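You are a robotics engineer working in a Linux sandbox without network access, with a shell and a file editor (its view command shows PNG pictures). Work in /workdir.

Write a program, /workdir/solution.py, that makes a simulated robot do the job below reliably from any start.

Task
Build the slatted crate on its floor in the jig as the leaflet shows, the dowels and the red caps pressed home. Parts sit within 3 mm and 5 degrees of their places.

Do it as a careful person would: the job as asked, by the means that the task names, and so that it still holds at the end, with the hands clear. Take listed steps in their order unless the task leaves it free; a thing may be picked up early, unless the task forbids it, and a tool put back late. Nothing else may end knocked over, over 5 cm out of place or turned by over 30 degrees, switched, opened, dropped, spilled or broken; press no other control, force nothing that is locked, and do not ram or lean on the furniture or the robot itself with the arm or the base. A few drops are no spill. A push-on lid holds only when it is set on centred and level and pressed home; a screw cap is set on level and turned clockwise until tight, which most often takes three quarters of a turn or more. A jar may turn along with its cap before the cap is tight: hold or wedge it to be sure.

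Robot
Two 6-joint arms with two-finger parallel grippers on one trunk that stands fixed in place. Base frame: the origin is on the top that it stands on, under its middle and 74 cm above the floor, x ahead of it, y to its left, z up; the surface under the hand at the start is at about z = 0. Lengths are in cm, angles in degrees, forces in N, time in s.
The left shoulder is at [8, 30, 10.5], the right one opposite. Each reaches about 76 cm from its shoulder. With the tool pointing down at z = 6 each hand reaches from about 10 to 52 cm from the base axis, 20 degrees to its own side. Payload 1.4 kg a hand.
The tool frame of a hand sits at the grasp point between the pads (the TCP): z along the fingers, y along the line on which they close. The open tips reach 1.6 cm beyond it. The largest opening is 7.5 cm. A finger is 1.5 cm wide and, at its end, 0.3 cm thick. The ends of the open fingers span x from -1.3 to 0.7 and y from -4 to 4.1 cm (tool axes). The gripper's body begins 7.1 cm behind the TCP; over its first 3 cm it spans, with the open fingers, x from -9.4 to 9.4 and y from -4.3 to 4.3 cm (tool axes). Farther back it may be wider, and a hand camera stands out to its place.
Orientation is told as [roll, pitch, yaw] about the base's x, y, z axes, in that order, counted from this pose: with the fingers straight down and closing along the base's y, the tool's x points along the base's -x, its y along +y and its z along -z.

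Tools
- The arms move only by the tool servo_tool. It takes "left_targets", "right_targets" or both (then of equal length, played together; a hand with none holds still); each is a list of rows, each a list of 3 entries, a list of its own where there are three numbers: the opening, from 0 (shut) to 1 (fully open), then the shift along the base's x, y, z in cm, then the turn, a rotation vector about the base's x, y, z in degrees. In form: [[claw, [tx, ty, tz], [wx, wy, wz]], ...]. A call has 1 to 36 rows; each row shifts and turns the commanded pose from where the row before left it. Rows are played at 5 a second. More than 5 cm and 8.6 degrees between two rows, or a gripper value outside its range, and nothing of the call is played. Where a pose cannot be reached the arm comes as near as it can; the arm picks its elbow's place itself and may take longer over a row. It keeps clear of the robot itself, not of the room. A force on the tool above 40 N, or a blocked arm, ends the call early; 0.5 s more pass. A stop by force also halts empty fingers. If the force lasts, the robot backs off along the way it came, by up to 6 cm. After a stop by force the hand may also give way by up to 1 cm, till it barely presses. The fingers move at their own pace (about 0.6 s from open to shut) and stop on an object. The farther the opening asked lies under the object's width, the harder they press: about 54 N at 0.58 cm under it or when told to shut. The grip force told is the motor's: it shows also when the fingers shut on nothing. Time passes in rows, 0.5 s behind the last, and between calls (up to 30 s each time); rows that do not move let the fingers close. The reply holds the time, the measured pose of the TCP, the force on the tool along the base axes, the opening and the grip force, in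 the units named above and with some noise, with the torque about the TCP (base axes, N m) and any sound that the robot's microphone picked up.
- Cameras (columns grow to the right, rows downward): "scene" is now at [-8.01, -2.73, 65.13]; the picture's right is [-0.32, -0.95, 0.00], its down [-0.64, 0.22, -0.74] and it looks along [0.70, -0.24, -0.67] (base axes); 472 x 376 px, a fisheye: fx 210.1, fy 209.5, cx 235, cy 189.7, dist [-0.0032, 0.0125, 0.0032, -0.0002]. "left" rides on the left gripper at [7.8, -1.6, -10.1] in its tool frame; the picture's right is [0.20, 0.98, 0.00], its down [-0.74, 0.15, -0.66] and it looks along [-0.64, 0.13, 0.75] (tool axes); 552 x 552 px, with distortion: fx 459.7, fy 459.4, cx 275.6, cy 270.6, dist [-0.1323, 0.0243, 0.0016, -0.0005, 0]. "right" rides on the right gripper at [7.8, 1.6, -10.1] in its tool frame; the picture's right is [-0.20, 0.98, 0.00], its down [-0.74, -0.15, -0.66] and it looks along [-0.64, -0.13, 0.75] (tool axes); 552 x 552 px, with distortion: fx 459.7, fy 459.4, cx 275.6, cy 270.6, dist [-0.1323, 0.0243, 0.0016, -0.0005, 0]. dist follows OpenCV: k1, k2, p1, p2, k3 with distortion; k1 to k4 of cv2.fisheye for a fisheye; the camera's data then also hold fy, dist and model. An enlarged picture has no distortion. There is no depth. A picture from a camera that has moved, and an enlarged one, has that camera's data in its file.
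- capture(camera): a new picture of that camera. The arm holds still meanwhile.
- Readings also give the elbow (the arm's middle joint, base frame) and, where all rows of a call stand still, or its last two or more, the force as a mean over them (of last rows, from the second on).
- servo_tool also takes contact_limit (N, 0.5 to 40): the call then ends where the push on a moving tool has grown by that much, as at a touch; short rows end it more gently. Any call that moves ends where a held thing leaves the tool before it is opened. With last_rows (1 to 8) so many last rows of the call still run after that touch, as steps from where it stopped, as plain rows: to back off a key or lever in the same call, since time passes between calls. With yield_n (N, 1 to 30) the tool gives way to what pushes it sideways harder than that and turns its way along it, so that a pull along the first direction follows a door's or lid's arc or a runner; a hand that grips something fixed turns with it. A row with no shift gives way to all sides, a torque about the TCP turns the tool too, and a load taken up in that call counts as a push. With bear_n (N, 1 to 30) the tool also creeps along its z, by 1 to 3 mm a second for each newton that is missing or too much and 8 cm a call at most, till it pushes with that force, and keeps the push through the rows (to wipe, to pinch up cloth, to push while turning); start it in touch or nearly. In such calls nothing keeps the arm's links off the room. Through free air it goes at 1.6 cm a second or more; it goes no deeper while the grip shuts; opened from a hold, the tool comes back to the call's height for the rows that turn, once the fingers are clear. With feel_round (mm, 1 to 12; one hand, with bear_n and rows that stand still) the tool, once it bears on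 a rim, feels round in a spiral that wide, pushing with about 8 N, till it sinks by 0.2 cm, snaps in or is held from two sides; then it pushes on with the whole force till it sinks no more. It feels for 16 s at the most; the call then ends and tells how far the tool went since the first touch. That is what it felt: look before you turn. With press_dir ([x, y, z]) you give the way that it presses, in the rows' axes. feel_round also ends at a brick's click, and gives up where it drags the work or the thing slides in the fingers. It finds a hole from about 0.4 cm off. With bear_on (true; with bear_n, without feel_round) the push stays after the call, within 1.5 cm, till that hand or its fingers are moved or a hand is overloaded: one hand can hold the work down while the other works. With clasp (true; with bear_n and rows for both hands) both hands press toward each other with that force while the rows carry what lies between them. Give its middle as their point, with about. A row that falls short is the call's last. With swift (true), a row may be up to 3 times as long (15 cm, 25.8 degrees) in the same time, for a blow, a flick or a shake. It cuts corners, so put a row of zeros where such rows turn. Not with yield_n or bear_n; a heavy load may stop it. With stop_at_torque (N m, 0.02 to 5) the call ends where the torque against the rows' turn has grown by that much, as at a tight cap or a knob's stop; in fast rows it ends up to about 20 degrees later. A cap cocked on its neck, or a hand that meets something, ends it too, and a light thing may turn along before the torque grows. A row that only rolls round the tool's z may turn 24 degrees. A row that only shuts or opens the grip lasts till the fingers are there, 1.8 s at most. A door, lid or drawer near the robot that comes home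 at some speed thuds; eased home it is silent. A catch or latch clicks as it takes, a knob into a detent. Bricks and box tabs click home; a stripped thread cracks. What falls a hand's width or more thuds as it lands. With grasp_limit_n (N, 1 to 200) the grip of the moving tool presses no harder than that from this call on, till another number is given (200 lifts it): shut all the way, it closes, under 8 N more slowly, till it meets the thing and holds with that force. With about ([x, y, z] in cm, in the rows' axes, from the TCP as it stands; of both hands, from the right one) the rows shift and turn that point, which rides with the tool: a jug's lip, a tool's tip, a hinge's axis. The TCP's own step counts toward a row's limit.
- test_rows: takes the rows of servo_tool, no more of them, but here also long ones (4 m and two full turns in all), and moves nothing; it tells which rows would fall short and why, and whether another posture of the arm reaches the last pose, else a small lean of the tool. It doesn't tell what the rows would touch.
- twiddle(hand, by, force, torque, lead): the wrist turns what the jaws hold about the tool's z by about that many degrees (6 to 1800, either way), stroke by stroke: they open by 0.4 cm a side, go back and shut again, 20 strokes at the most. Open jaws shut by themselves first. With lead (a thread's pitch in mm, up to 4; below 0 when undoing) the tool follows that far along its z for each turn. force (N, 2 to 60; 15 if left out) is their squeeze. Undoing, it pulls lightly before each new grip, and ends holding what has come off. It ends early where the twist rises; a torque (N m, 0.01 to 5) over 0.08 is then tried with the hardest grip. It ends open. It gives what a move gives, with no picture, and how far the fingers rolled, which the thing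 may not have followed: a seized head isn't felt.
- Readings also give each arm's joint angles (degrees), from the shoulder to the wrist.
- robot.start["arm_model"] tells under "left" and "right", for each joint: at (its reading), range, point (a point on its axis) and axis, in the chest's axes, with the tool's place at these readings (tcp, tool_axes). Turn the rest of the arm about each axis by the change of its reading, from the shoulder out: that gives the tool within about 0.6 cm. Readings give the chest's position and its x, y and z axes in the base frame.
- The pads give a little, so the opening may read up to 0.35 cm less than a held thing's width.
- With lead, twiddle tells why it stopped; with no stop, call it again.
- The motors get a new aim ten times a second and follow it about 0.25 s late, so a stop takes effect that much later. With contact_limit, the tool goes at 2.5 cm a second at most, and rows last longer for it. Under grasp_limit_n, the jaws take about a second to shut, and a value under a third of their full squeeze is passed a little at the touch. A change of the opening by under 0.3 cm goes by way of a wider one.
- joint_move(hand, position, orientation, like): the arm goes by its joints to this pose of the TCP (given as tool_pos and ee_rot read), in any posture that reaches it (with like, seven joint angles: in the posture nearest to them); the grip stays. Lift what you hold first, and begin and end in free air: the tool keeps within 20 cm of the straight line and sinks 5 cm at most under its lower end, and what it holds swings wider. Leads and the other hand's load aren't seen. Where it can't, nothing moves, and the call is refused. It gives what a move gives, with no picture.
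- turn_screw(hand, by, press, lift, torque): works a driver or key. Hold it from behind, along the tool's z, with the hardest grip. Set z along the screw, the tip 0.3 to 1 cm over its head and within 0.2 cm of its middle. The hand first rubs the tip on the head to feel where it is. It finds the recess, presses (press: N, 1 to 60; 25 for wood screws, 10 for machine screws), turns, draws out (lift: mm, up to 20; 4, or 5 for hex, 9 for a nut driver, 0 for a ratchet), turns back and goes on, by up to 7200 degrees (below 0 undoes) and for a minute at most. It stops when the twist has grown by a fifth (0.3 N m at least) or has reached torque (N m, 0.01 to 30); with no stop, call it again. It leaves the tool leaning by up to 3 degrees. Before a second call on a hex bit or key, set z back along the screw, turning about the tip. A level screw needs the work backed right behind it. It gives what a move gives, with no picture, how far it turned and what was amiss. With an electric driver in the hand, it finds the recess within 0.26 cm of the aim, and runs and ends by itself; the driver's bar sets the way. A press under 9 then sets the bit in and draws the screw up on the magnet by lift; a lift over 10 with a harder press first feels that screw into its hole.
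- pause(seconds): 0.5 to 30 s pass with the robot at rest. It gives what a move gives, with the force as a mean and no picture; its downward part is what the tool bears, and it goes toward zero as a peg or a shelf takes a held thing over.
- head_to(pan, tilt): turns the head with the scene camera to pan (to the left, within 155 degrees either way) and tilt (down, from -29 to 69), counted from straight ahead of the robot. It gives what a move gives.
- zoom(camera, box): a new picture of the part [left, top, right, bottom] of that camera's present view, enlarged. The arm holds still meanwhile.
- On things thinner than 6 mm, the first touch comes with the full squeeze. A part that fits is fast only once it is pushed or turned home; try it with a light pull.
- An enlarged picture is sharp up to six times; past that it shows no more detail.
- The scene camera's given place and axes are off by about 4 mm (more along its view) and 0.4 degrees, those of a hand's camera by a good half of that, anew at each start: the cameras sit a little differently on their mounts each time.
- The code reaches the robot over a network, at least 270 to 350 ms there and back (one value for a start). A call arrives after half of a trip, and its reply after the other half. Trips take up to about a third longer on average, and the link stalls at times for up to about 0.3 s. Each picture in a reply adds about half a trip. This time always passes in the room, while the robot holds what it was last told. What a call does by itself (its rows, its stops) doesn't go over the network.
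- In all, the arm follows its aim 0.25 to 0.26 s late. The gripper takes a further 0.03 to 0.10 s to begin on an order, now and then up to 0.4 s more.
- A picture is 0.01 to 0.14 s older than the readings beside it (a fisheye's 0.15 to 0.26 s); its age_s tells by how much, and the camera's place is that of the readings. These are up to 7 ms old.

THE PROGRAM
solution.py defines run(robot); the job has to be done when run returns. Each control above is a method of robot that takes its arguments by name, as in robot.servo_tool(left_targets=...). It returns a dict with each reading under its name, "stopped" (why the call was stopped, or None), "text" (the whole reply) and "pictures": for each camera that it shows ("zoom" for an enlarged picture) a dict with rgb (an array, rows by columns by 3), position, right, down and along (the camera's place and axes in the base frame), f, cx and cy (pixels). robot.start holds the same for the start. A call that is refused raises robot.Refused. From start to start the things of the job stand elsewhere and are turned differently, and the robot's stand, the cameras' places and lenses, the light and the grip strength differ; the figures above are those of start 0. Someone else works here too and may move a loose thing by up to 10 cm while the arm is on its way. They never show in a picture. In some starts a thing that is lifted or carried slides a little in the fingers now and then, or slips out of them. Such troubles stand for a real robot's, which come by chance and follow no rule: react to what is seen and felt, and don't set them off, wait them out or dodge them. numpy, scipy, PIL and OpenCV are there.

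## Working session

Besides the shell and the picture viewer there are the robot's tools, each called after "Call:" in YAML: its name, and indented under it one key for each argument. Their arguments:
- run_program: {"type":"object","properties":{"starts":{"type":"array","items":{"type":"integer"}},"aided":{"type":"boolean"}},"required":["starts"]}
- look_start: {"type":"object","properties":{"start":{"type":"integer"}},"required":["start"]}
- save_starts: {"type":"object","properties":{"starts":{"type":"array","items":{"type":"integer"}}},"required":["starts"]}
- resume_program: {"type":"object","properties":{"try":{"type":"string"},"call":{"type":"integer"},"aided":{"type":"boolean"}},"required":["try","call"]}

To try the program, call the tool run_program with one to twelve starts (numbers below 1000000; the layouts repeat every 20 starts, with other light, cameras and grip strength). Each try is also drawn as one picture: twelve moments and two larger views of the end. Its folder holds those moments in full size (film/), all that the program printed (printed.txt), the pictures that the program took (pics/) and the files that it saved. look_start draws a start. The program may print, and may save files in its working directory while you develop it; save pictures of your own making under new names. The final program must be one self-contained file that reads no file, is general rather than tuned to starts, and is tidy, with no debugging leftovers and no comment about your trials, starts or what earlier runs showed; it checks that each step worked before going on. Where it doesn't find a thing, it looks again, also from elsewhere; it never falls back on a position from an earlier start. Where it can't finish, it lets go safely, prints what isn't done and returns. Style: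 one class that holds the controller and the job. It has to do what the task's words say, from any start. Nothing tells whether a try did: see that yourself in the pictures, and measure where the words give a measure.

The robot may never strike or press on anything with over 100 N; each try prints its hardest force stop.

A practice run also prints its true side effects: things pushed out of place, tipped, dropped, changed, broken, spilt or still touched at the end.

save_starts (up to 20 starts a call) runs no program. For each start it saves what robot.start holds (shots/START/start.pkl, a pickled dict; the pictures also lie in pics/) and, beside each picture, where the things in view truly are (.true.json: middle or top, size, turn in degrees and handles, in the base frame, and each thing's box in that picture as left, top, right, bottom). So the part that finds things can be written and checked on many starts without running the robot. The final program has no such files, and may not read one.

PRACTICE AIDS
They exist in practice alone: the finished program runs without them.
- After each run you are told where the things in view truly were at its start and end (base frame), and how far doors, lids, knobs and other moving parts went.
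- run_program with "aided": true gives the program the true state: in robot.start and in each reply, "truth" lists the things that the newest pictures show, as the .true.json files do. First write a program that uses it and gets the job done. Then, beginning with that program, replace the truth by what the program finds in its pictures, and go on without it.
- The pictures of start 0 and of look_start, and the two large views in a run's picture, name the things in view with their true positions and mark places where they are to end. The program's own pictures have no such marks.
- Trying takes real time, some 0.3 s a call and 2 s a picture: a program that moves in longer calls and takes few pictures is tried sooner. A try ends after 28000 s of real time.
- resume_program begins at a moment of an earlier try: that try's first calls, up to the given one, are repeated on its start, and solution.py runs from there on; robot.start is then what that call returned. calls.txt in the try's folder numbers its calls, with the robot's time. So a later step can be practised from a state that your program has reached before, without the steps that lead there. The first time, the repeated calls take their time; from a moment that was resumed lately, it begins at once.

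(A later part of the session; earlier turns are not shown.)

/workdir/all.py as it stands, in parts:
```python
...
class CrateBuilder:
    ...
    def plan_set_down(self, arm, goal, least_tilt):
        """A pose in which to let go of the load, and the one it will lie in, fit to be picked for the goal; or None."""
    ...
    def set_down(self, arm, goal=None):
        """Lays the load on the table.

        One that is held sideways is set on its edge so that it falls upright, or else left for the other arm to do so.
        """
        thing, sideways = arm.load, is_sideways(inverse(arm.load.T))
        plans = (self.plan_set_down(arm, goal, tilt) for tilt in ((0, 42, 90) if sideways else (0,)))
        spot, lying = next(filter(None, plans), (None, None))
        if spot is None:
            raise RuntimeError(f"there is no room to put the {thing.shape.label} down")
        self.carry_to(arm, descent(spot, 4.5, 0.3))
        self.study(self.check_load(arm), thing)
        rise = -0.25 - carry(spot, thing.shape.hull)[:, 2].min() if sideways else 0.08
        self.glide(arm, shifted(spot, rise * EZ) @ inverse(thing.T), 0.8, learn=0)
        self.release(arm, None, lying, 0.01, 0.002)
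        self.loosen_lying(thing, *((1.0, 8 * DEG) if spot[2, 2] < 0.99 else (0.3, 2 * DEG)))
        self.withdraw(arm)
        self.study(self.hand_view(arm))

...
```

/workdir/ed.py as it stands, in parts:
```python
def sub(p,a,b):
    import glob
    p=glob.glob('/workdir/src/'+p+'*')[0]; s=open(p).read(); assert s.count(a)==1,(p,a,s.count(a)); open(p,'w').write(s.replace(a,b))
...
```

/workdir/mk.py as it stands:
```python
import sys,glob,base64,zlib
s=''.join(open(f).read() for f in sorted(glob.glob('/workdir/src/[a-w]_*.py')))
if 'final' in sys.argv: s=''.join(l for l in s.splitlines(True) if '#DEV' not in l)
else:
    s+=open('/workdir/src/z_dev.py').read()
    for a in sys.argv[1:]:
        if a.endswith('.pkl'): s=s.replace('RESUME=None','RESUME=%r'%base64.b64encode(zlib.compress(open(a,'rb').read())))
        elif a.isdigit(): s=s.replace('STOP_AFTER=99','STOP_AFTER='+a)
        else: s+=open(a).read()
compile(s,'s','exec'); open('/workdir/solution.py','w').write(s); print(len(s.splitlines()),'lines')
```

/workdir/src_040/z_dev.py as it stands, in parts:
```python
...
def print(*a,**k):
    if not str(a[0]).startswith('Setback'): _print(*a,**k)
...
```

```bash
cd /workdir && python - <<'EOF'
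from ed import *
sub('n_','''        plans = (self.plan_set_down(arm, goal, tilt) for tilt in ((0, 42, 90) if sideways else (0,)))
''','''        tilts = (0,) if not sideways else (0, 90) if thing.shape.name == "handle" else (0, 42, 90)
        plans = (self.plan_set_down(arm, goal, tilt) for tilt in tilts)
''')
EOF
sed -n 115,145p src/e_grips.py; cat sdry.sh; cat src/p_job.py | tail -120
```

```text
        for U, (roll, skew) in itertools.product(poses, leans):
            lean = hinge(2, skew * DEG, hold[:3, 3] + hold[:3, 2]) @ hinge(0, roll * DEG)
            level = -SLAT_THICK / 2 - abs(roll) / 150
            tool = skimming(lean @ pose(hold[:3, :3], -hold[:3, 2]), 7.0 if skew else 3.6, level)
            found.append((abs(roll) / 4 + abs(skew) / 6, U @ tool))
    return found


def letting_go(shape, hold, least_tilt):
    """The pose over the table's origin in which to let go of a part: as near to lying as the hand's bulk allows."""
    axis, body = unit(np.cross(EZ, hold[:3, 2])), gripper("left", width_in(shape, hold) + 1.0)
    if shape.reach:
        axis = np.sign(axis) * (np.abs(axis) == np.abs(axis).max())
    poses = [pose(turn(axis * tilt * DEG)) for tilt in range(least_tilt, 180, 3)]
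    if shape.name == "dowel":
        poses = [hinge(1, tilt * DEG) @ hinge(2, -heading(hold[:3, 2])) for tilt in (90, *range(-90, 0, 3))]

    def level(T):
        return min(carry(T, shape.hull)[:, 2].min(), carry(T @ hold, body.tips)[:, 2].min())

    def cramp(T):
        return max(0.0, level(T) + 0.6 + 4 * (1 - T[2, 2]).clip(0, 0.2) - carry(T @ hold, body.bulges)[:, 2].min())

    T = min(poses, key=cramp)
    return shifted(T, -carry(T, middle_of(shape)) * [1, 1, 0] - level(T) * EZ)


def strain(arm, q):
    """The cost of a posture near the joints' stops, with a stretched elbow or with a twisted wrist."""
    return (max(0.0, 1.6 - joint_room(arm, q) / (5 * DEG)) + max(0.0, 3.2 - q[2] / (20 * DEG))
            + abs(q[4] - math.pi / 2) + abs(q[5]) / 2)
timeout 570 python dry.py $1 0 1 2 3 4 5 6 7 8 9 > o1.txt 2>&1 & timeout 570 python dry.py $1 10 11 12 13 14 15 16 17 18 19 > o2.txt 2>&1; wait; cat o1.txt o2.txt | grep -v '^    '

    def is_home(self, place):
        """Whether a part that was let go was heard to snap in, or is seen down in its seat after any due press."""
        part = place.part
        views = [self.study(self.scene_view(self.on_floor(6 * EZ), 16), part)]
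        views += [self.study(self.hand_view(arm), part) for arm in self.arms.values() if not self.is_parked(arm)]
        seen = [self.sight(view, part, 0.3) for view in views]
        there = best_support(seen) > (0.6 if place.kind == "cap" else 0)
        if part.shape.reach and (False in seen or best_support(seen) < 0.5):
            there = self.find_on_dowels(part, views)
        off = self.off_seat(place, part)
        self.say("  home", [fit and round(fit.support, 2) for fit in seen], off.min(0) * 10, off.max(0) * 10)  #DEV
        if not (self.snapped or there and self.is_started(place, part)):
            self.unassign(part)
            part.missed = 0 if there else LOST
            raise RuntimeError(f"the {part.shape.label} isn't in its place")
        leeway = 0.35 if part.shape.reach else 0.12 if part.pressed and any(seen) else -np.inf
        if not (self.snapped or off[:, 2].max() < leeway):
            return False
        level = np.array([0.002, 0.002, 1]) if part.shape.reach else 1
        self.pin(part, self.floor, inverse(self.floor.T) @ self.seat(place, part), (9, 9, 0.02), level)
        return True

    def find_on_dowels(self, bar, views):
        """Finds by these pictures how high each end of a bar hangs on its dowel; False if they don't show it."""
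        seat, reach = self.seat(bar.place, bar), bar.shape.reach

        def suppose(rises):
            T = shifted(seat, np.mean(rises) * EZ) @ hinge(1, (rises[0] - rises[1]) / (2 * reach))
            self.attach(bar, self.floor, T, 0.2, 1.5 * DEG)
            self.loosen(bar, 0, 4 * DEG * EX)

        pairs = itertools.product(np.arange(0, bar.place.mouth - bar.place.level + 0.7, 0.7), repeat=2)
        hurdles = {rises: 0.33 if any(rises) else 0.25 for rises in pairs if np.ptp(rises) < reach / 2.2}
        return self.adopt_likeliest(bar, views, suppose, hurdles)

    def fit(self, place):
        """Fits a part in its place, or goes on from where a setback left that."""
        if any(arm.shunned for arm in self.arms.values()):
            self.check_crate()
        self.find_lost(place)
        if place.part is None:
            self.drive_home(self.deliver(place))
        if not self.is_home(place):
            self.drive_home(self.regrip(place.part), regripped=True)
            if not self.is_home(place):
                raise RuntimeError(f"the {place.part.shape.label} won't go home")

    def square_up(self):
        """Sees from two sides that the crate stands upright; if not, sets it right by the cap that is farthest off."""
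        tops = self.on_floor(SOCKETS + DOWEL_TOP * EZ)
        for arm in self.nearest_arms(tops.mean(0)):
            if self.post(arm, np.r_[tops, self.on_floor(SOCKETS)], (28, 35, 44), (30, 45, 60), 0.0):
                self.study(self.hand_view(arm))
        self.study(self.scene_view(self.on_floor(6 * EZ), 16))
        caps = [part for part in self.things if part.shape.name == "cap" and part.fitted]
        leans = [size(self.off_seat(cap.place, cap).mean(0)[:2]) for cap in caps]
        self.say("  square", *(self.off_seat(cap.place, cap).mean(0) * 10 for cap in caps))  #DEV
        if max(leans) > LEAN:
            arm = self.regrip(caps[np.argmax(leans)])
            self.set_upright(arm)
            self.leave(arm)
            raise RuntimeError("the crate leant")

    # ------------------------------------------------------------ the job

    def persist(self, step, *arguments):
        """Takes a step. After a setback it frees the hands and tries again, shunning the posture that it was in."""
        for arm in self.arms.values():
            arm.shunned = []
        for attempt in range(TRIES):
            try:
                if attempt:
                    self.free_hands()
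                return step(*arguments)
            except SETBACKS as setback:
                self.setback(setback)  #DEV
                print(f"Setback: {setback}.")
                if self.attempt:
                    self.attempt[0].shunned.append(self.attempt[1])
                self.attempt = None
                if attempt == TRIES - 1:
                    raise

    def assemble(self):
        """Follows the leaflet. The dowels farthest from the arm by the rack come first."""
        for dowel in self.loose("dowel")[:1]:
            foot = FOOT[self.nearest_arms(self.where(dowel)[:3, 3])[0].hand]
            self.todo.sort(key=lambda place: (place.kind == "dowel") * -size(self.seat(place)[:3, 3] - foot))
        while self.todo:
            with suppress(*SETBACKS):
                self.persist(self.rake_out)
            self.snapped = False
            self.persist(self.fit, self.todo[0])
            self.todo.pop(0)
        self.persist(self.square_up)

    def stand_back(self):
        """Puts down what a hand still holds, and parks both arms."""
        self.free_hands()
        self.set_down_loads()
        for arm in self.arms.values():
            self.park(arm)

    def build(self):
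        try:
            self.survey()
            self.assemble()
            print("The crate is built.")
        except Exception as setback:
            left = [SHAPES[place.kind].label for place in self.todo] or ["squaring the crate up"]
            print(f"Stopped because {setback}. Not done: {', '.join(left)}.")
        try:
            self.persist(self.stand_back)
        except Exception as setback:
            print(f"Not done: taking the hands clear, because {setback}.")


def run(robot):
    CrateBuilder(robot).build()
```

```bash
cd /workdir && time sh sdry.sh 2>&1 | tail -30
```

```text
/st_0 ok t 1262 calls 349 pics 324 cpu 18  Rd1/20 Rd0/10 Rd0/10 Rd0/10 Rl2 Ll2? Rs2?? Rs1? Rg2 Lg3 Rs2 Rs2 Rl3 Ll3 Rh2 Rh1??????? Rc3/25?? Rc2/20??? Rc0/10??? Rc2/15??? Rc0/10
/st_1 ok t 1397 calls 383 pics 358 cpu 25 ??? RAKE[ Ll7??????>]??? Ld3/53 Ld0/10?????? Rd2/40???!??? Ld0/10??? Rd1/20 Rd0/10 Ll3 Ll1??? Ls0?????? Rs2??? Lg3 Lg1 Ls4 Rs2 Ll3 Ll1 Lh6 Rh2?????? Lc0/15?????? Rc3/25 Rc2/20 Lc0/10?????? Rc2/15???
/st_2 ok t 1250 calls 348 pics 319 cpu 15  Rd0/10 Rd0/10 Rd0/10 Rd0/10?????? Rl2??? Rl2 Rs1 Rs0 Rg2 Rg3????????? Rs2??? Rs3 Rl3 Rl4 Rh2 Rh4 Rc1/15 Rc0/10??? Rc1/10??? Rc0/10
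/st_3 ok t 1449 calls 384 pics 351 cpu 35 ??? RAKE[ Rg15??????>]?????? Rd2/35??? Ld0/10? Rd1/20? Rd0/10 Rd0/10 Ll3 Ll2???? Ls1?????? Rs1??? Rg2 Lg2 Rs4! Rs1 Ll3 Ll2 Rh4! Rh2??? Lc1/20??? Rc1/15 Rc4/30 Lc0/10 Rc4/40 Rc0/10
/st_4 ok t 1513 calls 407 pics 361 cpu 26  RAKE[ Ll12???>] Ld1/20 Ld2/20 Ld2/25 Ld0/10 Rd2/25!? Ld0/10? Ll3r2 Ll3? Ls0? Ls1 Lg3r2 RAKE[ Ll13???>] Lg3 Ls0 Ls8 Ll3r2 Ll3? Lh0? Lh1 Lc0/10?????? Lc1/10????????? Lc1/10?????? Lc1/10???
/st_5 ok t 1272 calls 350 pics 319 cpu 17  Rd0/10 Rd0/10 Rd0/10 Rd0/10 Rl1 Rl1??? Rs1??? Rs0 Rg2 Rg3 Rs1 Rs0 Rl2 Rl3 Rh1??? Rh6???? Rc1/15? Rc0/10? Rc1/10 Rc0/10
/st_6 ok t 1399 calls 391 pics 366 cpu 27  RAKE[ Ll6???>] Ld2/34 Ld0/10 Ld2/40??? Ld0/10??? Rd2/40 Ld0/10 Rd1/20 Ll3r2 Ll1 Ls0 Ls1 Lg3r2 Lg1 Ls1 Ls8> Ls1 Ll3r2 Ll2 Lh0 Rh4??? Lc0/10?????? Lc1/15?????? Lc0/10??? Lc2/15
/st_7 ok t 1338 calls 370 pics 333 cpu 17  Ld2/35 Ld0/10 Ld2/40??? Ld0/10??? Rd2/35 Ld0/10 Rd1/20??? Ll2??? Ll1??? Ls0??? Ls1 Lg2 Lg1 Ls0 Ls2 Ll2 Ll1 Lh4??? Rh5???r2 Lc0/10?????? Lc1/15?????? Lc0/10??? Lc1/10
/st_8 ok t 1404 calls 388 pics 365 cpu 31  RAKE[ Ll8???>] RAKE[ Ll5???>] Ld1/14 Ld1/14 Ld2/24 Ld0/10 Ld2/29 Ld0/10 Ll4r2 Ll3 Ls0 Ls0 Lg4r2 Lg3 Ls1 Ls4 Ll4r2 Ll6 Lh0 Lh3??? Lc0/10????????? Lc0/10????????? Lc0/10?????? Lc0/10???
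/st_9 ok t 1428 calls 387 pics 356 cpu 23  RAKE[ Ll6???>] Ld0/10 Ld1/14 Ld1/19 Ld2/29 Ld0/10 Ll3r2 Ll2?????? Ls0?????? Ls1????????? Lg3???r2 Lg4 Ls1 Rs2> Ls0 Ll3r2 Ll6 Lh1 Lh2??? Lc0/10??? Lc0/10?????? Lc0/10??? Lc1/10
st_10 ok t 1254 calls 347 pics 319 cpu 14  Rd0/10 Rd0/10 Rd0/10 Rd0/10? Rl2?r2 Rl1 Rs1??? Rs0??? Rg3r2 Rg3 Rs1 Rs2 Rl3 Rl5 Rh1 Rh1 Rc1/15??? Rc0/10?????? Rc1/10??? Rc1/10
st_11 ok t 1279 calls 347 pics 315 cpu 19 ????????? Rd2/35??? Ld0/10? Rd1/20 Rd0/10? Rd0/10? Rl3 Ll1?? Ls3? Rs0 Lg3 Lg1?????? Rs4???! Rs1 Ll3 Ll1 Rh3! Rh3?????? Lc1/15?????? Rc1/10??? Lc1/10??? Rc1/10???
st_12 ok t 1440 calls 394 pics 364 cpu 39  RAKE[ Rl5???>] RAKE[ Rl5???>] Rd2/25 Ld1/15 Rd0/10 Rd0/10 Rd0/10 Rl2 Ll2 Rs2 Rs1 Rg3 Lg2 Rs2 Rs1 Rl4 Ll3 Rh2 Rh2????????? Lc3/30??? Lc2/20??? Rc0/15??? Lc2/20??? Rc0/10???
st_13 ok t 1268 calls 348 pics 319 cpu 16  Ld0/10 Ld1/15 Ld1/20 Ld2/25? Ll3?r2 Ll2??? Ls0??? Ls0 Lg3r2 Lg2 Ls1 Ls1 Ll3r2 Ll5 Lh2 Lh8??? Lc0/10??? Lc0/10??? Lc0/10??? Lc1/10
st_14 ok t 1379 calls 383 pics 361 cpu 22  RAKE[ Ll7???>] Ld2/35 Ld0/10 Ld2/40??? Ld0/10??? Rd2/40 Ld0/10 Rd1/20 Ll3r2 Ll2 Ls0 Ls2 Lg3r2 Lg2??? Ls6??? Rs4 Ll3r2 Ll2?????? Lh1??? Lh3 Lc0/10??? Lc1/15????????? Lc0/10?????? Lc1/10???
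st_15 ok t 1256 calls 351 pics 320 cpu 18  Rd0/10 Rd0/10 Rd0/10 Rd1/15 Rl4r2?????? Rl2????????? Rs1????????? Rs1??? Rg4r2 Rg3 Rs3 Rs4> Rs0 Rl4 Ll4! Rh1 Rh3 Rc1/20 Rc0/15??? Rc1/10??? Rc1/10
st_16 ok t 1248 calls 339 pics 319 cpu 18  Ld0/10 Ld0/9 Ld0/9 Ld1/14 Ll4r2 Ll2??? Ls1??? Ls0 Lg4r2 Lg3 Ls1??? Ls2??? Ll4 Ll5 Lh1 Lh10 Lc1/20?????? Lc1/15??? Lc2/15 Lc1/15
st_17 ok t 1257 calls 348 pics 324 cpu 18  Ld1/15 Ld1/15 Ld1/20 Ld2/30??? Ld0/10??? Ll5r4 Ll3r2 Ls0 Ls0 Lg5r4 Lg4r2 Ls1 Ls3 Ll5r4 Ll12??? Lh1??? Lh2????????? Lc1/15????????? Lc1/15??? Lc0/10??? Lc1/10
st_18 ok t 1306 calls 349 pics 323 cpu 19 ?????? Rd3/36??? Ld0/10? Rd1/21 Rd0/11 Rd0/11 Ll4 Ll2 Ls2 Rs1 Lg4 Lg3 Rs4 Rs3 Ll4 Ll2?????? Rh4??? Rh4????????? Lc1/20?????? Rc1/15??? Lc1/10??? Rc1/15
st_19 ok t 1360 calls 372 pics 352 cpu 23  RAKE[ Ll10???>] Ld0/9 Ld1/14 Ld1/19 Ld2/24 Ll2 Ll2? Ls0? Ls0? Lg3 Lg2 Ls3 Rs2> Ls0 Ll4 Ll6 Lh0 Lh2??? Lc0/10?????? Lc0/10?????? Lc0/10??? Lc1/10
real	3m52.860s
user	7m16.134s
sys	0m0.484s
```

```bash
cd /workdir && python mk.py final && awk 'length>120' solution.py | wc -l && wc -l solution.py && python -m pyflakes solution.py 2>&1 | head; python - <<'EOF'
import ast,re
src=open('/workdir/solution.py').read()
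t=ast.parse(src)
names=set()
for n in ast.walk(t):
    if isinstance(n,(ast.FunctionDef,ast.ClassDef)): names.add(n.name)
for n in t.body:
    if isinstance(n,ast.Assign):
        for x in ast.walk(n.targets[0]):
            if isinstance(x,ast.Name): names.add(x.id)
    if isinstance(n,(ast.Import,ast.ImportFrom)):
        for a in n.names: names.add(a.asname or a.name)
for nm in sorted(names):
    if len(re.findall(r'\b'+nm+r'\b',src))<2: print('unused',nm)
print('DEV' in src, 'open(' in src, 'truth' in src)
EOF
cp solution.py final_045.py; rm -rf src_045; cp -r src src_045
```

```text
2825 lines
0
2825 solution.py
python3.13: No module named pyflakes
unused __init__
False False False
```

```bash
cd /workdir && cmp solution.py final_045.py && echo same && ls -d runs/* tries/* 2>/dev/null | tail -5; ls -t | head -10
```

```text
same
runs/043_start1113
runs/044_start1105
runs/044_start1110
runs/044_start1113
runs/044_start1117
src_045
final_045.py
solution.py
o1.txt
o2.txt
all.py
runs
c94.py
p94.py
c93.py
```

Call:
run_program:
  starts: [1201,1204,1202,1205,1206,1207,1208,1209,1212,1213,1217,1219]

```text
start 1201: the program ran to its end; ended at 2056 s after 1188 calls; force stops 0; side effects: none; picture: runs/045_start1201/film.png
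truly, at the start (base frame, cm): long drilled slat middle [13.0, 50.6, 0.8], turned -134.0 degrees; long drilled slat middle [38.3, 40.0, 0.8], turned -91.0 degrees; short drilled slat middle [9.2, -6.5, 0.8], turned 85.0 degrees; short drilled slat middle [55.6, 1.6, 0.8], turned 92.0 degrees; green slat middle [28.4, 40.1, 0.8], turned -86.0 degrees; green slat middle [45.2, 42.0, 0.8], turned -88.0 degrees; short drilled slat middle [48.8, -7.5, 0.8], turned 74.0 degrees; short drilled slat middle [24.3, -16.8, 0.8], turned -130.0 degrees; long drilled slat middle [50.4, 41.9, 0.8], turned -90.0 degrees; long drilled slat middle [33.3, 40.0, 0.8], turned -90.0 degrees; crate handle middle [38.8, -16.1, 2.3], turned 70.0 degrees; crate handle middle [58.6, -31.1, 2.3], turned 14.0 degrees; corner dowel middle [23.8, -31.0, 6.8], turned -90.0 degrees; corner dowel middle [29.0, -31.3, 6.8], turned -93.0 degrees; corner dowel middle [33.8, -31.0, 6.8], turned -90.0 degrees; corner dowel middle [38.8, -31.0, 6.8], turned -90.0 degrees
truly, at the end (base frame, cm): long drilled slat middle [41.2, 9.9, 3.6], turned 90.0 degrees; long drilled slat middle [41.2, 10.0, 10.0], turned 90.0 degrees; short drilled slat middle [35.2, 19.9, 5.2], turned -180.0 degrees; short drilled slat middle [35.2, 20.0, 8.4], turned -180.0 degrees; green slat middle [41.2, 10.0, 6.8], turned 90.0 degrees; green slat middle [29.2, 10.0, 6.8], turned -90.0 degrees; short drilled slat middle [35.3, 0.0, 8.4], turned 0.0 degrees; short drilled slat middle [35.2, -0.1, 5.2], turned -180.0 degrees; long drilled slat middle [29.2, 9.9, 10.0], turned 90.0 degrees; long drilled slat middle [29.2, 10.0, 3.6], turned 90.0 degrees; crate handle middle [35.2, 19.9, 13.1], turned -180.0 degrees; crate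 handle middle [35.2, -0.1, 13.1], turned 1.0 degrees; dowel cap middle [29.2, 19.9, 13.5], turned 158.0 degrees; dowel cap middle [41.2, 19.9, 13.5], turned 105.0 degrees; dowel cap middle [41.2, -0.1, 13.5], turned 107.0 degrees; dowel cap middle [29.2, -0.1, 13.5], turned -154.0 degrees
Setback: the left arm stopped (stopped in row 8 (left hand): the held thing left the tool; the commanded pose is now the measured one).
A green slat slipped from the left hand.
The crate is built.

start 1204: the program ran to its end; ended at 1971 s after 1159 calls; force stops 0; side effects: none; picture: runs/045_start1204/film.png
truly, at the start (base frame, cm): long drilled slat middle [1.1, 47.4, 0.8], turned -36.0 degrees; long drilled slat middle [33.5, 53.0, 0.8], turned -85.0 degrees; short drilled slat middle [19.9, -4.3, 0.8], turned -118.0 degrees; short drilled slat middle [48.2, -16.8, 0.8], turned 178.0 degrees; green slat middle [17.2, 50.7, 0.8], turned -96.0 degrees; green slat middle [40.4, 57.5, 0.8], turned -88.0 degrees; short drilled slat middle [7.6, -12.8, 0.8], turned 76.0 degrees; short drilled slat middle [35.6, -1.4, 0.8], turned -95.0 degrees; long drilled slat middle [44.8, 55.0, 0.8], turned -90.0 degrees; long drilled slat middle [25.0, 56.4, 0.8], turned -89.0 degrees; crate handle middle [10.5, 10.7, 2.3], turned 166.0 degrees; crate handle middle [52.4, 12.5, 2.3], turned 132.0 degrees; corner dowel middle [18.8, -16.0, 6.8], turned -90.0 degrees; corner dowel middle [23.8, -16.0, 6.8], turned -90.0 degrees; corner dowel middle [28.8, -16.0, 6.8], turned -90.0 degrees; corner dowel middle [33.8, -16.0, 6.8], turned -90.0 degrees
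truly, at the end (base frame, cm): long drilled slat middle [36.2, 25.0, 3.6], turned 90.0 degrees; long drilled slat middle [36.2, 25.0, 10.0], turned 90.0 degrees; short drilled slat middle [30.2, 35.0, 8.4], turned 0.0 degrees; short drilled slat middle [30.2, 15.0, 8.4], turned -180.0 degrees; green slat middle [36.2, 25.0, 6.8], turned 90.0 degrees; green slat middle [24.2, 24.9, 6.8], turned 90.0 degrees; short drilled slat middle [30.2, 35.0, 5.2], turned 180.0 degrees; short drilled slat middle [30.2, 15.0, 5.2], turned 0.0 degrees; long drilled slat middle [24.2, 25.0, 10.0], turned 90.0 degrees; long drilled slat middle [24.2, 25.0, 3.6], turned 90.0 degrees; crate handle middle [30.2, 35.0, 13.1], turned -180.0 degrees; crate handle middle [30.2, 15.0, 13.1], turned -180.0 degrees; dowel cap middle [36.2, 15.0, 13.5], turned 135.0 degrees; dowel cap middle [24.2, 35.0, 13.5], turned 176.0 degrees; dowel cap middle [36.2, 35.0, 13.5], turned 177.0 degrees; dowel cap middle [24.2, 15.0, 13.5], turned 138.0 degrees
The crate is built.

start 1202: the program ran to its end; ended at 1820 s after 1111 calls; force stops 0; side effects: none; picture: runs/045_start1202/film.png
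truly, at the start (base frame, cm): long drilled slat middle [10.3, -2.5, 0.8], turned 98.0 degrees; long drilled slat middle [39.3, 11.9, 0.8], turned -85.0 degrees; short drilled slat middle [16.0, -33.5, 0.8], turned -96.0 degrees; short drilled slat middle [33.8, -46.9, 0.8], turned -89.0 degrees; green slat middle [17.1, -1.0, 0.8], turned -92.0 degrees; green slat middle [44.6, 11.2, 0.8], turned -90.0 degrees; short drilled slat middle [19.6, -48.7, 0.8], turned 8.0 degrees; long drilled slat middle [49.4, 8.5, 0.8], turned -91.0 degrees; long drilled slat middle [29.8, 12.9, 0.8], turned -67.0 degrees; crate handle middle [60.0, -29.2, 2.3], turned 100.0 degrees; crate handle middle [55.2, -53.2, 2.3], turned -40.0 degrees; corner dowel middle [23.8, -61.0, 6.8], turned -90.0 degrees; corner dowel middle [28.8, -61.0, 6.8], turned -90.0 degrees; corner dowel middle [33.8, -61.0, 6.8], turned -90.0 degrees; corner dowel middle [38.8, -61.0, 6.8], turned -90.0 degrees; dowel cap middle [21.7, -12.2, 1.1], turned 10.0 degrees
truly, at the end (base frame, cm): long drilled slat middle [41.2, -20.1, 3.6], turned 90.0 degrees; long drilled slat middle [41.3, -20.1, 10.0], turned -90.0 degrees; short drilled slat middle [35.2, -30.1, 8.4], turned 0.0 degrees; short drilled slat middle [35.3, -10.1, 5.2], turned 0.0 degrees; green slat middle [41.3, -20.1, 6.8], turned -90.0 degrees; green slat middle [29.2, -20.1, 6.8], turned -90.0 degrees; short drilled slat middle [35.2, -30.1, 5.2], turned 0.0 degrees; short drilled slat middle [35.3, -10.1, 8.4], turned 180.0 degrees; long drilled slat middle [29.3, -20.1, 10.0], turned -91.0 degrees; long drilled slat middle [29.2, -20.1, 3.6], turned -90.0 degrees; crate handle middle [35.2, -30.0, 13.1], turned 0.0 degrees;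 crate handle middle [35.3, -10.0, 13.1], turned 0.0 degrees; dowel cap middle [29.3, -10.0, 13.5], turned 93.0 degrees; dowel cap middle [29.2, -30.0, 13.5], turned -79.0 degrees; dowel cap middle [41.3, -10.1, 13.5], turned -12.0 degrees; dowel cap middle [41.2, -30.1, 13.5], turned 53.0 degrees
The crate is built.

start 1205: the program ran to its end; ended at 1908 s after 1090 calls; force stops 0; side effects: none; picture: runs/045_start1205/film.png
truly, at the start (base frame, cm): long drilled slat middle [14.9, 6.2, 0.8], turned -84.0 degrees; long drilled slat middle [38.2, 15.6, 0.8], turned 91.0 degrees; short drilled slat middle [9.6, -43.8, 0.8], turned -27.0 degrees; short drilled slat middle [29.5, -45.1, 0.8], turned 72.0 degrees; green slat middle [27.1, 12.3, 0.8], turned -87.0 degrees; green slat middle [43.9, 11.0, 0.8], turned -94.0 degrees; short drilled slat middle [3.9, -56.0, 0.8], turned -155.0 degrees; short drilled slat middle [37.0, -46.3, 0.8], turned -86.0 degrees; long drilled slat middle [48.8, 1.5, 0.8], turned -90.0 degrees; long drilled slat middle [32.6, 9.7, 0.8], turned -90.0 degrees; crate handle middle [15.3, -23.5, 2.3], turned -102.0 degrees; crate handle middle [51.8, -43.8, 2.3], turned 27.0 degrees; corner dowel middle [23.8, -61.0, 6.8], turned -90.0 degrees; corner dowel middle [28.8, -61.0, 6.8], turned -90.0 degrees; corner dowel middle [33.8, -61.0, 6.8], turned -90.0 degrees; corner dowel middle [38.8, -61.0, 6.8], turned -90.0 degrees
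truly, at the end (base frame, cm): long drilled slat middle [41.2, -20.0, 3.6], turned -90.0 degrees; long drilled slat middle [29.1, -20.0, 10.0], turned 90.0 degrees; short drilled slat middle [35.1, -30.0, 8.4], turned 0.0 degrees; short drilled slat middle [35.2, -10.0, 8.4], turned 180.0 degrees; green slat middle [41.1, -20.0, 6.8], turned -90.0 degrees; green slat middle [29.2, -19.9, 6.8], turned -90.0 degrees; short drilled slat middle [35.1, -30.0, 5.2], turned 0.0 degrees; short drilled slat middle [35.2, -10.0, 5.2], turned 0.0 degrees; long drilled slat middle [29.2, -20.0, 3.6], turned -90.0 degrees; long drilled slat middle [41.1, -20.1, 10.0], turned -90.0 degrees; crate handle middle [35.0, -29.9, 13.1], turned 0.0 degrees; crate handle middle [35.2, -10.0, 13.1], turned 0.0 degrees; dowel cap middle [29.0, -29.9, 13.4], turned 92.0 degrees; dowel cap middle [41.0, -30.0, 13.4], turned 12.0 degrees; dowel cap middle [41.2, -10.0, 13.5], turned 103.0 degrees; dowel cap middle [29.2, -10.0, 13.5], turned 178.0 degrees
Setback: the right arm stopped (stopped in row 11 (right hand): the held thing left the tool; the commanded pose is now the measured one).
A long slat slipped from the right hand.
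The crate is built.

start 1206: the program ran to its end; ended at 1970 s after 1165 calls; force stops 0; side effects: none; picture: runs/045_start1206/film.png
truly, at the start (base frame, cm): long drilled slat middle [13.4, 50.9, 0.8], turned 86.0 degrees; long drilled slat middle [39.2, 48.8, 0.8], turned -93.0 degrees; short drilled slat middle [28.9, -6.9, 0.8], turned -64.0 degrees; short drilled slat middle [54.6, 12.9, 0.8], turned -45.0 degrees; green slat middle [23.4, 50.9, 0.8], turned -85.0 degrees; green slat middle [44.9, 47.2, 0.8], turned -95.0 degrees; short drilled slat middle [64.1, -3.9, 0.8], turned -70.0 degrees; short drilled slat middle [38.1, -6.1, 0.8], turned -90.0 degrees; long drilled slat middle [50.5, 43.5, 0.8], turned -92.0 degrees; long drilled slat middle [33.0, 51.9, 0.8], turned -93.0 degrees; crate handle middle [15.8, 1.6, 2.3], turned 85.0 degrees; crate handle middle [55.4, -19.8, 2.3], turned -163.0 degrees; corner dowel middle [23.8, -21.0, 6.8], turned -90.0 degrees; corner dowel middle [28.8, -21.0, 6.8], turned -90.0 degrees; corner dowel middle [33.8, -21.0, 6.8], turned -90.0 degrees; corner dowel middle [38.8, -21.0, 6.8], turned -90.0 degrees
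truly, at the end (base frame, cm): long drilled slat middle [41.2, 20.0, 3.6], turned -90.0 degrees; long drilled slat middle [41.2, 20.0, 10.0], turned 90.0 degrees; short drilled slat middle [35.2, 30.0, 5.2], turned 0.0 degrees; short drilled slat middle [35.2, 30.0, 8.4], turned 0.0 degrees; green slat middle [41.2, 20.0, 6.8], turned 90.0 degrees; green slat middle [29.2, 20.0, 6.8], turned 90.0 degrees; short drilled slat middle [35.2, 10.1, 8.4], turned 0.0 degrees; short drilled slat middle [35.2, 10.0, 5.2], turned 0.0 degrees; long drilled slat middle [29.1, 20.1, 10.0], turned 90.0 degrees; long drilled slat middle [29.2, 20.1, 3.6], turned 90.0 degrees; crate handle middle [35.2, 30.0, 13.1], turned 180.0 degrees; crate handle middle [35.1, 10.0, 13.1], turned 180.0 degrees; corner dowel middle [29.2, 10.0, 7.4], turned -44.0 degrees; dowel cap middle [23.8, 25.7, 1.1], turned -77.0 degrees; dowel cap middle [29.2, 30.0, 13.5], turned -67.0 degrees; dowel cap middle [41.2, 30.0, 13.5], turned 141.0 degrees
Setback: the long slat isn't where it was.
Setback: the left arm stopped (stopped in row 12 (left hand): the held thing left the tool; the commanded pose is now the measured one).
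A cap slipped from the left hand.
Setback: no cap was within reach.
Setback: no cap was within reach.
Setback: no cap was within reach.
Setback: no cap was within reach.
Setback: no cap was within reach.
Setback: no cap was within reach.
Setback: no cap was within reach.
Setback: no cap was within reach.
Setback: no cap was within reach.
Setback: no cap was within reach.
Setback: no cap was within reach.
Setback: no cap was within reach.
Setback: no cap was within reach.
Setback: no cap was within reach.
Setback: no cap was within reach.
Setback: no cap was within reach.
Stopped because no cap was within reach. Not done: cap.

start 1207: the program ran to its end; ended at 2096 s after 1153 calls; force stops 0; side effects: none; picture: runs/045_start1207/film.png
truly, at the start (base frame, cm): long drilled slat middle [23.2, 49.1, 0.8], turned -90.0 degrees; long drilled slat middle [36.4, 52.5, 0.8], turned -111.0 degrees; short drilled slat middle [31.1, -7.8, 0.8], turned -75.0 degrees; short drilled slat middle [57.2, 2.7, 0.8], turned -35.0 degrees; green slat middle [27.8, 50.0, 0.8], turned -90.0 degrees; green slat middle [44.6, 52.5, 0.8], turned -89.0 degrees; short drilled slat middle [24.4, -5.4, 0.8], turned -86.0 degrees; short drilled slat middle [11.0, -11.3, 0.8], turned -74.0 degrees; long drilled slat middle [49.7, 50.5, 0.8], turned -88.0 degrees; long drilled slat middle [8.3, 49.0, 0.8], turned 106.0 degrees; crate handle middle [23.8, -26.8, 2.3], turned -174.0 degrees; crate handle middle [50.4, -12.5, 2.3], turned 9.0 degrees; corner dowel middle [23.8, -21.0, 6.8], turned -90.0 degrees; corner dowel middle [28.8, -21.0, 6.8], turned -90.0 degrees; corner dowel middle [33.8, -21.0, 6.8], turned -90.0 degrees; corner dowel middle [38.8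, -21.0, 6.8], turned -90.0 degrees
truly, at the end (base frame, cm): long drilled slat middle [41.3, 20.0, 10.0], turned 90.0 degrees; long drilled slat middle [29.3, 19.9, 3.6], turned 90.0 degrees; short drilled slat middle [35.3, 10.0, 5.2], turned 0.0 degrees; short drilled slat middle [35.4, 9.9, 8.4], turned 0.0 degrees; green slat middle [41.3, 19.9, 6.8], turned 90.0 degrees; green slat middle [29.3, 19.9, 6.8], turned 90.0 degrees; short drilled slat middle [35.3, 29.9, 8.4], turned 0.0 degrees; short drilled slat middle [35.3, 29.9, 5.2], turned 0.0 degrees; long drilled slat middle [29.3, 19.9, 10.0], turned 90.0 degrees; long drilled slat middle [41.3, 19.9, 3.6], turned -90.0 degrees; crate handle middle [35.4, 9.9, 13.1], turned 1.0 degrees; crate handle middle [35.2, 29.9, 13.1], turned 0.0 degrees; dowel cap middle [29.4, 9.9, 13.5], turned 115.0 degrees; dowel cap middle [41.4, 10.0, 13.5], turned 48.0 degrees; dowel cap middle [41.3, 30.0, 13.5], turned -73.0 degrees; dowel cap middle [29.3, 29.9, 13.5], turned 160.0 degrees
Setback: parts are missing: long.
Setback: parts are missing: long.
Setback: the green slat isn't where it was.
The crate is built.

start 1208: the program ran to its end; ended at 1892 s after 1056 calls; force stops 0; side effects: none; picture: runs/045_start1208/film.png
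truly, at the start (base frame, cm): long drilled slat middle [15.1, 60.6, 0.8], turned 45.0 degrees; long drilled slat middle [39.2, 61.6, 0.8], turned -91.0 degrees; short drilled slat middle [27.3, 4.7, 0.8], turned 105.0 degrees; short drilled slat middle [56.5, -11.9, 0.8], turned 117.0 degrees; green slat middle [27.4, 62.3, 0.8], turned -89.0 degrees; green slat middle [44.4, 60.8, 0.8], turned -91.0 degrees; short drilled slat middle [15.4, -6.8, 0.8], turned 81.0 degrees; short drilled slat middle [41.1, 5.1, 0.8], turned 66.0 degrees; long drilled slat middle [49.5, 60.2, 0.8], turned -91.0 degrees; long drilled slat middle [33.5, 63.6, 0.8], turned -85.0 degrees; crate handle middle [33.3, 3.0, 2.3], turned -90.0 degrees; crate handle middle [56.0, 12.1, 2.3], turned -100.0 degrees; corner dowel middle [23.8, -11.0, 6.8], turned -90.0 degrees; corner dowel middle [28.8, -11.0, 6.8], turned -90.0 degrees; corner dowel middle [33.8, -11.0, 6.8], turned -90.0 degrees; corner dowel middle [38.8, -11.0, 6.8], turned -90.0 degrees
truly, at the end (base frame, cm): long drilled slat middle [41.2, 29.9, 3.6], turned 90.0 degrees; long drilled slat middle [41.1, 29.9, 10.0], turned 90.0 degrees; short drilled slat middle [35.2, 19.9, 5.2], turned -180.0 degrees; short drilled slat middle [35.2, 19.9, 8.4], turned 180.0 degrees; green slat middle [41.2, 29.9, 6.8], turned 90.0 degrees; green slat middle [29.2, 29.9, 6.8], turned 90.0 degrees; short drilled slat middle [35.2, 39.9, 5.2], turned -180.0 degrees; short drilled slat middle [35.2, 39.9, 8.4], turned 180.0 degrees; long drilled slat middle [29.2, 29.9, 10.0], turned -90.0 degrees; long drilled slat middle [29.2, 29.9, 3.6], turned 90.0 degrees; crate handle middle [35.2, 39.9, 13.1], turned 0.0 degrees; crate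 handle middle [35.2, 19.9, 13.1], turned 0.0 degrees; dowel cap middle [29.2, 19.9, 13.5], turned -26.0 degrees; dowel cap middle [29.2, 39.9, 13.5], turned 27.0 degrees; dowel cap middle [41.2, 19.9, 13.5], turned 54.0 degrees; dowel cap middle [41.2, 39.9, 13.5], turned -117.0 degrees
Setback: the long slat isn't where it was.
The crate is built.

start 1209: the program ran to its end; ended at 1894 s after 1082 calls; force stops 0; side effects: none; picture: runs/045_start1209/film.png
truly, at the start (base frame, cm): long drilled slat middle [19.5, 57.8, 0.8], turned -88.0 degrees; long drilled slat middle [36.6, 61.0, 0.8], turned -82.0 degrees; short drilled slat middle [58.7, 2.1, 0.8], turned 49.0 degrees; short drilled slat middle [58.2, 15.2, 0.8], turned -18.0 degrees; green slat middle [0.8, 48.8, 0.8], turned -64.0 degrees; green slat middle [44.3, 64.0, 0.8], turned -96.0 degrees; short drilled slat middle [10.1, -12.5, 0.8], turned 93.0 degrees; short drilled slat middle [12.4, 15.0, 0.8], turned -118.0 degrees; long drilled slat middle [49.9, 61.2, 0.8], turned -91.0 degrees; long drilled slat middle [27.1, 59.4, 0.8], turned 104.0 degrees; crate handle middle [31.6, 3.5, 2.3], turned -119.0 degrees; crate handle middle [56.6, 23.0, 2.3], turned 6.0 degrees; corner dowel middle [23.8, -11.0, 6.8], turned -90.0 degrees; corner dowel middle [28.8, -11.0, 6.8], turned -90.0 degrees; corner dowel middle [33.8, -11.0, 6.8], turned -90.0 degrees; corner dowel middle [38.8, -11.0, 6.8], turned -90.0 degrees
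truly, at the end (base frame, cm): long drilled slat middle [41.2, 30.0, 3.6], turned 90.0 degrees; long drilled slat middle [41.2, 29.9, 10.0], turned -90.0 degrees; short drilled slat middle [35.2, 19.9, 8.4], turned -180.0 degrees; short drilled slat middle [35.1, 39.9, 8.4], turned 0.0 degrees; green slat middle [41.2, 29.9, 6.8], turned 90.0 degrees; green slat middle [29.2, 29.9, 6.8], turned 90.0 degrees; short drilled slat middle [35.2, 39.9, 5.2], turned -180.0 degrees; short drilled slat middle [35.2, 20.0, 5.2], turned 0.0 degrees; long drilled slat middle [29.2, 30.0, 10.0], turned -90.0 degrees; long drilled slat middle [29.2, 30.0, 3.6], turned -90.0 degrees; crate handle middle [35.2, 39.9, 13.1], turned 0.0 degrees; crate handle middle [35.1, 19.9, 13.1], turned 0.0 degrees; corner dowel middle [29.2, 19.9, 7.4], turned -77.0 degrees; dowel cap middle [41.2, 39.9, 13.5], turned 116.0 degrees; dowel cap middle [29.2, 39.9, 13.5], turned 34.0 degrees; dowel cap middle [13.9, 28.0, 1.1], turned -140.0 degrees
Setback: the left arm can't get there.
Setback: the dowel isn't where it was.
Setback: no cap was within reach.
Setback: no cap was within reach.
Setback: no cap was within reach.
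Setback: no cap was within reach.
Setback: no cap was within reach.
Setback: no cap was within reach.
Setback: no cap was within reach.
Setback: no cap was within reach.
Setback: no cap was within reach.
Setback: no cap was within reach.
Setback: no cap was within reach.
Setback: no cap was within reach.
Setback: no cap was within reach.
Setback: no cap was within reach.
Setback: no cap was within reach.
Setback: no cap was within reach.
Stopped because no cap was within reach. Not done: cap.

start 1212: the program ran to its end; ended at 1992 s after 1140 calls; force stops 0; side effects: none; picture: runs/045_start1212/film.png
truly, at the start (base frame, cm): long drilled slat middle [9.7, 9.6, 0.8], turned -1.0 degrees; long drilled slat middle [39.5, 19.5, 0.8], turned -86.0 degrees; short drilled slat middle [27.8, -39.3, 0.8], turned -81.0 degrees; short drilled slat middle [55.1, -26.2, 0.8], turned -21.0 degrees; green slat middle [24.8, 18.6, 0.8], turned -88.0 degrees; green slat middle [44.8, 25.0, 0.8], turned -88.0 degrees; short drilled slat middle [22.0, -36.4, 0.8], turned -88.0 degrees; short drilled slat middle [42.7, -40.4, 0.8], turned -78.0 degrees; long drilled slat middle [49.8, 20.0, 0.8], turned -90.0 degrees; long drilled slat middle [32.2, 18.8, 0.8], turned -87.0 degrees; crate handle middle [33.5, -36.3, 2.3], turned -91.0 degrees; crate handle middle [55.9, -41.8, 2.3], turned 117.0 degrees; corner dowel middle [23.8, -51.0, 6.8], turned -90.0 degrees; dowel cap middle [21.3, -13.2, 1.1], turned 18.0 degrees; dowel cap middle [11.8, -6.0, 1.1], turned -38.0 degrees; dowel cap middle [15.5, -23.5, 1.1], turned -58.0 degrees
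truly, at the end (base frame, cm): long drilled slat middle [41.3, -10.1, 3.6], turned 90.0 degrees; long drilled slat middle [41.2, -10.1, 10.0], turned -90.0 degrees; short drilled slat middle [35.2, -0.1, 5.2], turned 0.0 degrees; short drilled slat middle [35.3, -20.0, 8.4], turned 0.0 degrees; green slat middle [41.3, -10.0, 6.8], turned -90.0 degrees; green slat middle [29.3, -10.0, 6.8], turned -90.0 degrees; short drilled slat middle [35.2, 0.0, 8.4], turned 0.0 degrees; short drilled slat middle [35.3, -20.0, 5.2], turned 0.0 degrees; long drilled slat middle [29.2, -9.9, 10.0], turned -90.0 degrees; long drilled slat middle [29.2, -10.0, 3.6], turned -90.0 degrees; crate handle middle [35.2, 0.0, 13.1], turned 180.0 degrees; crate handle middle [35.2, -20.0, 13.1], turned 180.0 degrees; dowel cap middle [29.3, 0.0, 13.5], turned 103.0 degrees; dowel cap middle [41.3, -20.0, 13.5], turned -98.0 degrees; dowel cap middle [41.3, 0.0, 13.5], turned 14.0 degrees; dowel cap middle [29.3, -20.0, 13.5], turned -169.0 degrees
The crate is built.

start 1213: the program ran to its end; ended at 1676 s after 987 calls; force stops 0; side effects: none; picture: runs/045_start1213/film.png
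truly, at the start (base frame, cm): long drilled slat middle [10.1, 54.6, 0.8], turned -100.0 degrees; long drilled slat middle [38.5, 58.6, 0.8], turned -89.0 degrees; short drilled slat middle [35.0, 5.3, 0.8], turned 102.0 degrees; short drilled slat middle [46.3, 7.0, 0.8], turned 90.0 degrees; green slat middle [27.7, 61.1, 0.8], turned -92.0 degrees; green slat middle [45.0, 58.1, 0.8], turned -93.0 degrees; short drilled slat middle [19.2, 9.6, 0.8], turned 117.0 degrees; short drilled slat middle [58.5, 15.0, 0.8], turned 144.0 degrees; long drilled slat middle [50.5, 60.4, 0.8], turned -90.0 degrees; long drilled slat middle [33.1, 64.2, 0.8], turned -89.0 degrees; crate handle middle [37.4, -14.9, 2.3], turned 5.0 degrees; crate handle middle [51.9, -5.9, 2.3], turned 167.0 degrees; corner dowel middle [23.8, -11.0, 6.8], turned -90.0 degrees; corner dowel middle [28.8, -11.0, 6.8], turned -90.0 degrees; corner dowel middle [33.8, -11.0, 6.8], turned -90.0 degrees; corner dowel middle [38.8, -11.0, 6.8], turned -90.0 degrees
truly, at the end (base frame, cm): long drilled slat middle [41.3, 30.0, 3.6], turned -90.0 degrees; long drilled slat middle [41.2, 30.0, 10.0], turned -90.0 degrees; short drilled slat middle [35.2, 20.0, 5.2], turned 180.0 degrees; short drilled slat middle [35.2, 40.0, 8.4], turned -180.0 degrees; green slat middle [41.2, 30.0, 6.8], turned -90.0 degrees; green slat middle [29.2, 30.0, 6.8], turned -90.0 degrees; short drilled slat middle [35.2, 40.0, 5.2], turned 180.0 degrees; short drilled slat middle [35.2, 20.0, 8.4], turned -180.0 degrees; long drilled slat middle [29.2, 30.0, 10.0], turned 90.0 degrees; long drilled slat middle [29.2, 30.0, 3.6], turned 90.0 degrees; crate handle middle [35.2, 19.9, 13.1], turned -180.0 degrees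; crate handle middle [35.2, 40.0, 13.1], turned -180.0 degrees; dowel cap middle [41.2, 40.0, 13.5], turned -173.0 degrees; dowel cap middle [29.2, 20.0, 13.5], turned -137.0 degrees; dowel cap middle [41.2, 20.0, 13.5], turned 121.0 degrees; dowel cap middle [29.2, 40.0, 13.5], turned -159.0 degrees
The crate is built.

start 1217: the program ran to its end; ended at 1790 s after 1107 calls; force stops 0; side effects: none; picture: runs/045_start1217/film.png
truly, at the start (base frame, cm): long drilled slat middle [11.5, 58.0, 0.8], turned 17.0 degrees; long drilled slat middle [39.2, 60.0, 0.8], turned -95.0 degrees; short drilled slat middle [35.3, 0.9, 0.8], turned -72.0 degrees; short drilled slat middle [44.7, 3.3, 0.8], turned 86.0 degrees; green slat middle [28.1, 63.3, 0.8], turned -87.0 degrees; green slat middle [44.3, 60.0, 0.8], turned -90.0 degrees; short drilled slat middle [18.4, 7.0, 0.8], turned -66.0 degrees; short drilled slat middle [57.9, 0.5, 0.8], turned 116.0 degrees; long drilled slat middle [48.7, 68.3, 0.8], turned -89.0 degrees; long drilled slat middle [33.1, 59.7, 0.8], turned -91.0 degrees; crate handle middle [4.7, 13.6, 2.3], turned 122.0 degrees; crate handle middle [57.5, 21.1, 2.3], turned -141.0 degrees; corner dowel middle [23.8, -11.0, 6.8], turned -90.0 degrees; corner dowel middle [28.8, -11.0, 6.8], turned -90.0 degrees; corner dowel middle [33.8, -11.0, 6.8], turned -90.0 degrees; corner dowel middle [38.8, -11.0, 6.8], turned -90.0 degrees
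truly, at the end (base frame, cm): long drilled slat middle [29.2, 30.0, 3.6], turned 90.0 degrees; long drilled slat middle [41.2, 30.0, 10.0], turned -90.0 degrees; short drilled slat middle [35.2, 19.9, 5.2], turned 0.0 degrees; short drilled slat middle [35.2, 40.0, 8.4], turned 180.0 degrees; green slat middle [41.2, 29.9, 6.8], turned 90.0 degrees; green slat middle [29.2, 30.0, 6.8], turned 90.0 degrees; short drilled slat middle [35.2, 40.0, 5.2], turned 0.0 degrees; short drilled slat middle [35.1, 20.0, 8.4], turned 179.0 degrees; long drilled slat middle [29.2, 29.9, 10.0], turned -90.0 degrees; long drilled slat middle [41.2, 29.9, 3.6], turned -90.0 degrees; crate handle middle [35.2, 40.0, 13.1], turned 180.0 degrees; crate handle middle [35.2, 20.0, 13.1], turned 180.0 degrees; corner dowel middle [29.2, 20.0, 7.4], turned -60.0 degrees; dowel cap middle [29.2, 40.0, 13.5], turned -46.0 degrees; dowel cap middle [41.2, 39.9, 13.5], turned 67.0 degrees; dowel cap middle [14.9, 29.2, 1.1], turned 130.0 degrees
Setback: the cap isn't where it was.
Setback: no cap was within reach.
Setback: no cap was within reach.
Setback: no cap was within reach.
Setback: no cap was within reach.
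Setback: no cap was within reach.
Setback: no cap was within reach.
Setback: no cap was within reach.
Setback: no cap was within reach.
Setback: no cap was within reach.
Setback: no cap was within reach.
Setback: no cap was within reach.
Setback: no cap was within reach.
Setback: no cap was within reach.
Setback: no cap was within reach.
Setback: no cap was within reach.
Setback: no cap was within reach.
Stopped because no cap was within reach. Not done: cap.

start 1219: the program ran to its end; ended at 1749 s after 1041 calls; force stops 0; side effects: none; picture: runs/045_start1219/film.png
truly, at the start (base frame, cm): long drilled slat middle [16.7, 60.8, 0.8], turned 68.0 degrees; long drilled slat middle [38.7, 69.8, 0.8], turned 96.0 degrees; short drilled slat middle [25.0, 2.5, 0.8], turned -94.0 degrees; short drilled slat middle [61.1, -6.0, 0.8], turned -123.0 degrees; green slat middle [29.1, 59.7, 0.8], turned -90.0 degrees; green slat middle [44.3, 60.0, 0.8], turned -90.0 degrees; short drilled slat middle [12.3, -5.1, 0.8], turned -127.0 degrees; short drilled slat middle [41.5, 14.3, 0.8], turned 0.0 degrees; long drilled slat middle [49.4, 43.8, 0.8], turned 95.0 degrees; long drilled slat middle [33.3, 60.0, 0.8], turned -90.0 degrees; crate handle middle [35.1, 3.0, 2.3], turned -76.0 degrees; crate handle middle [48.2, -10.5, 2.3], turned -86.0 degrees; corner dowel middle [23.8, -11.0, 6.8], turned -90.0 degrees; corner dowel middle [28.8, -11.0, 6.8], turned -90.0 degrees; corner dowel middle [33.8, -11.0, 6.8], turned -90.0 degrees; corner dowel middle [38.8, -11.0, 6.8], turned -90.0 degrees
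truly, at the end (base frame, cm): long drilled slat middle [41.2, 29.9, 3.6], turned -90.0 degrees; long drilled slat middle [29.2, 29.9, 10.0], turned 90.0 degrees; short drilled slat middle [35.2, 40.0, 5.2], turned 0.0 degrees; short drilled slat middle [35.2, 19.9, 8.4], turned -180.0 degrees; green slat middle [41.2, 29.9, 6.8], turned -90.0 degrees; green slat middle [29.2, 29.9, 6.8], turned -90.0 degrees; short drilled slat middle [35.2, 20.0, 5.2], turned 0.0 degrees; short drilled slat middle [35.2, 40.0, 8.4], turned 0.0 degrees; long drilled slat middle [41.2, 30.0, 10.0], turned -90.0 degrees; long drilled slat middle [29.2, 29.9, 3.6], turned -90.0 degrees; crate handle middle [35.2, 39.9, 13.1], turned 0.0 degrees; crate handle middle [35.2, 20.0, 13.1], turned 0.0 degrees; dowel cap middle [41.2, 20.0, 13.5], turned 19.0 degrees; dowel cap middle [41.2, 40.0, 13.5], turned -7.0 degrees; dowel cap middle [29.2, 40.0, 13.5], turned -94.0 degrees; dowel cap middle [29.2, 20.0, 13.5], turned 59.0 degrees
The crate is built.
```

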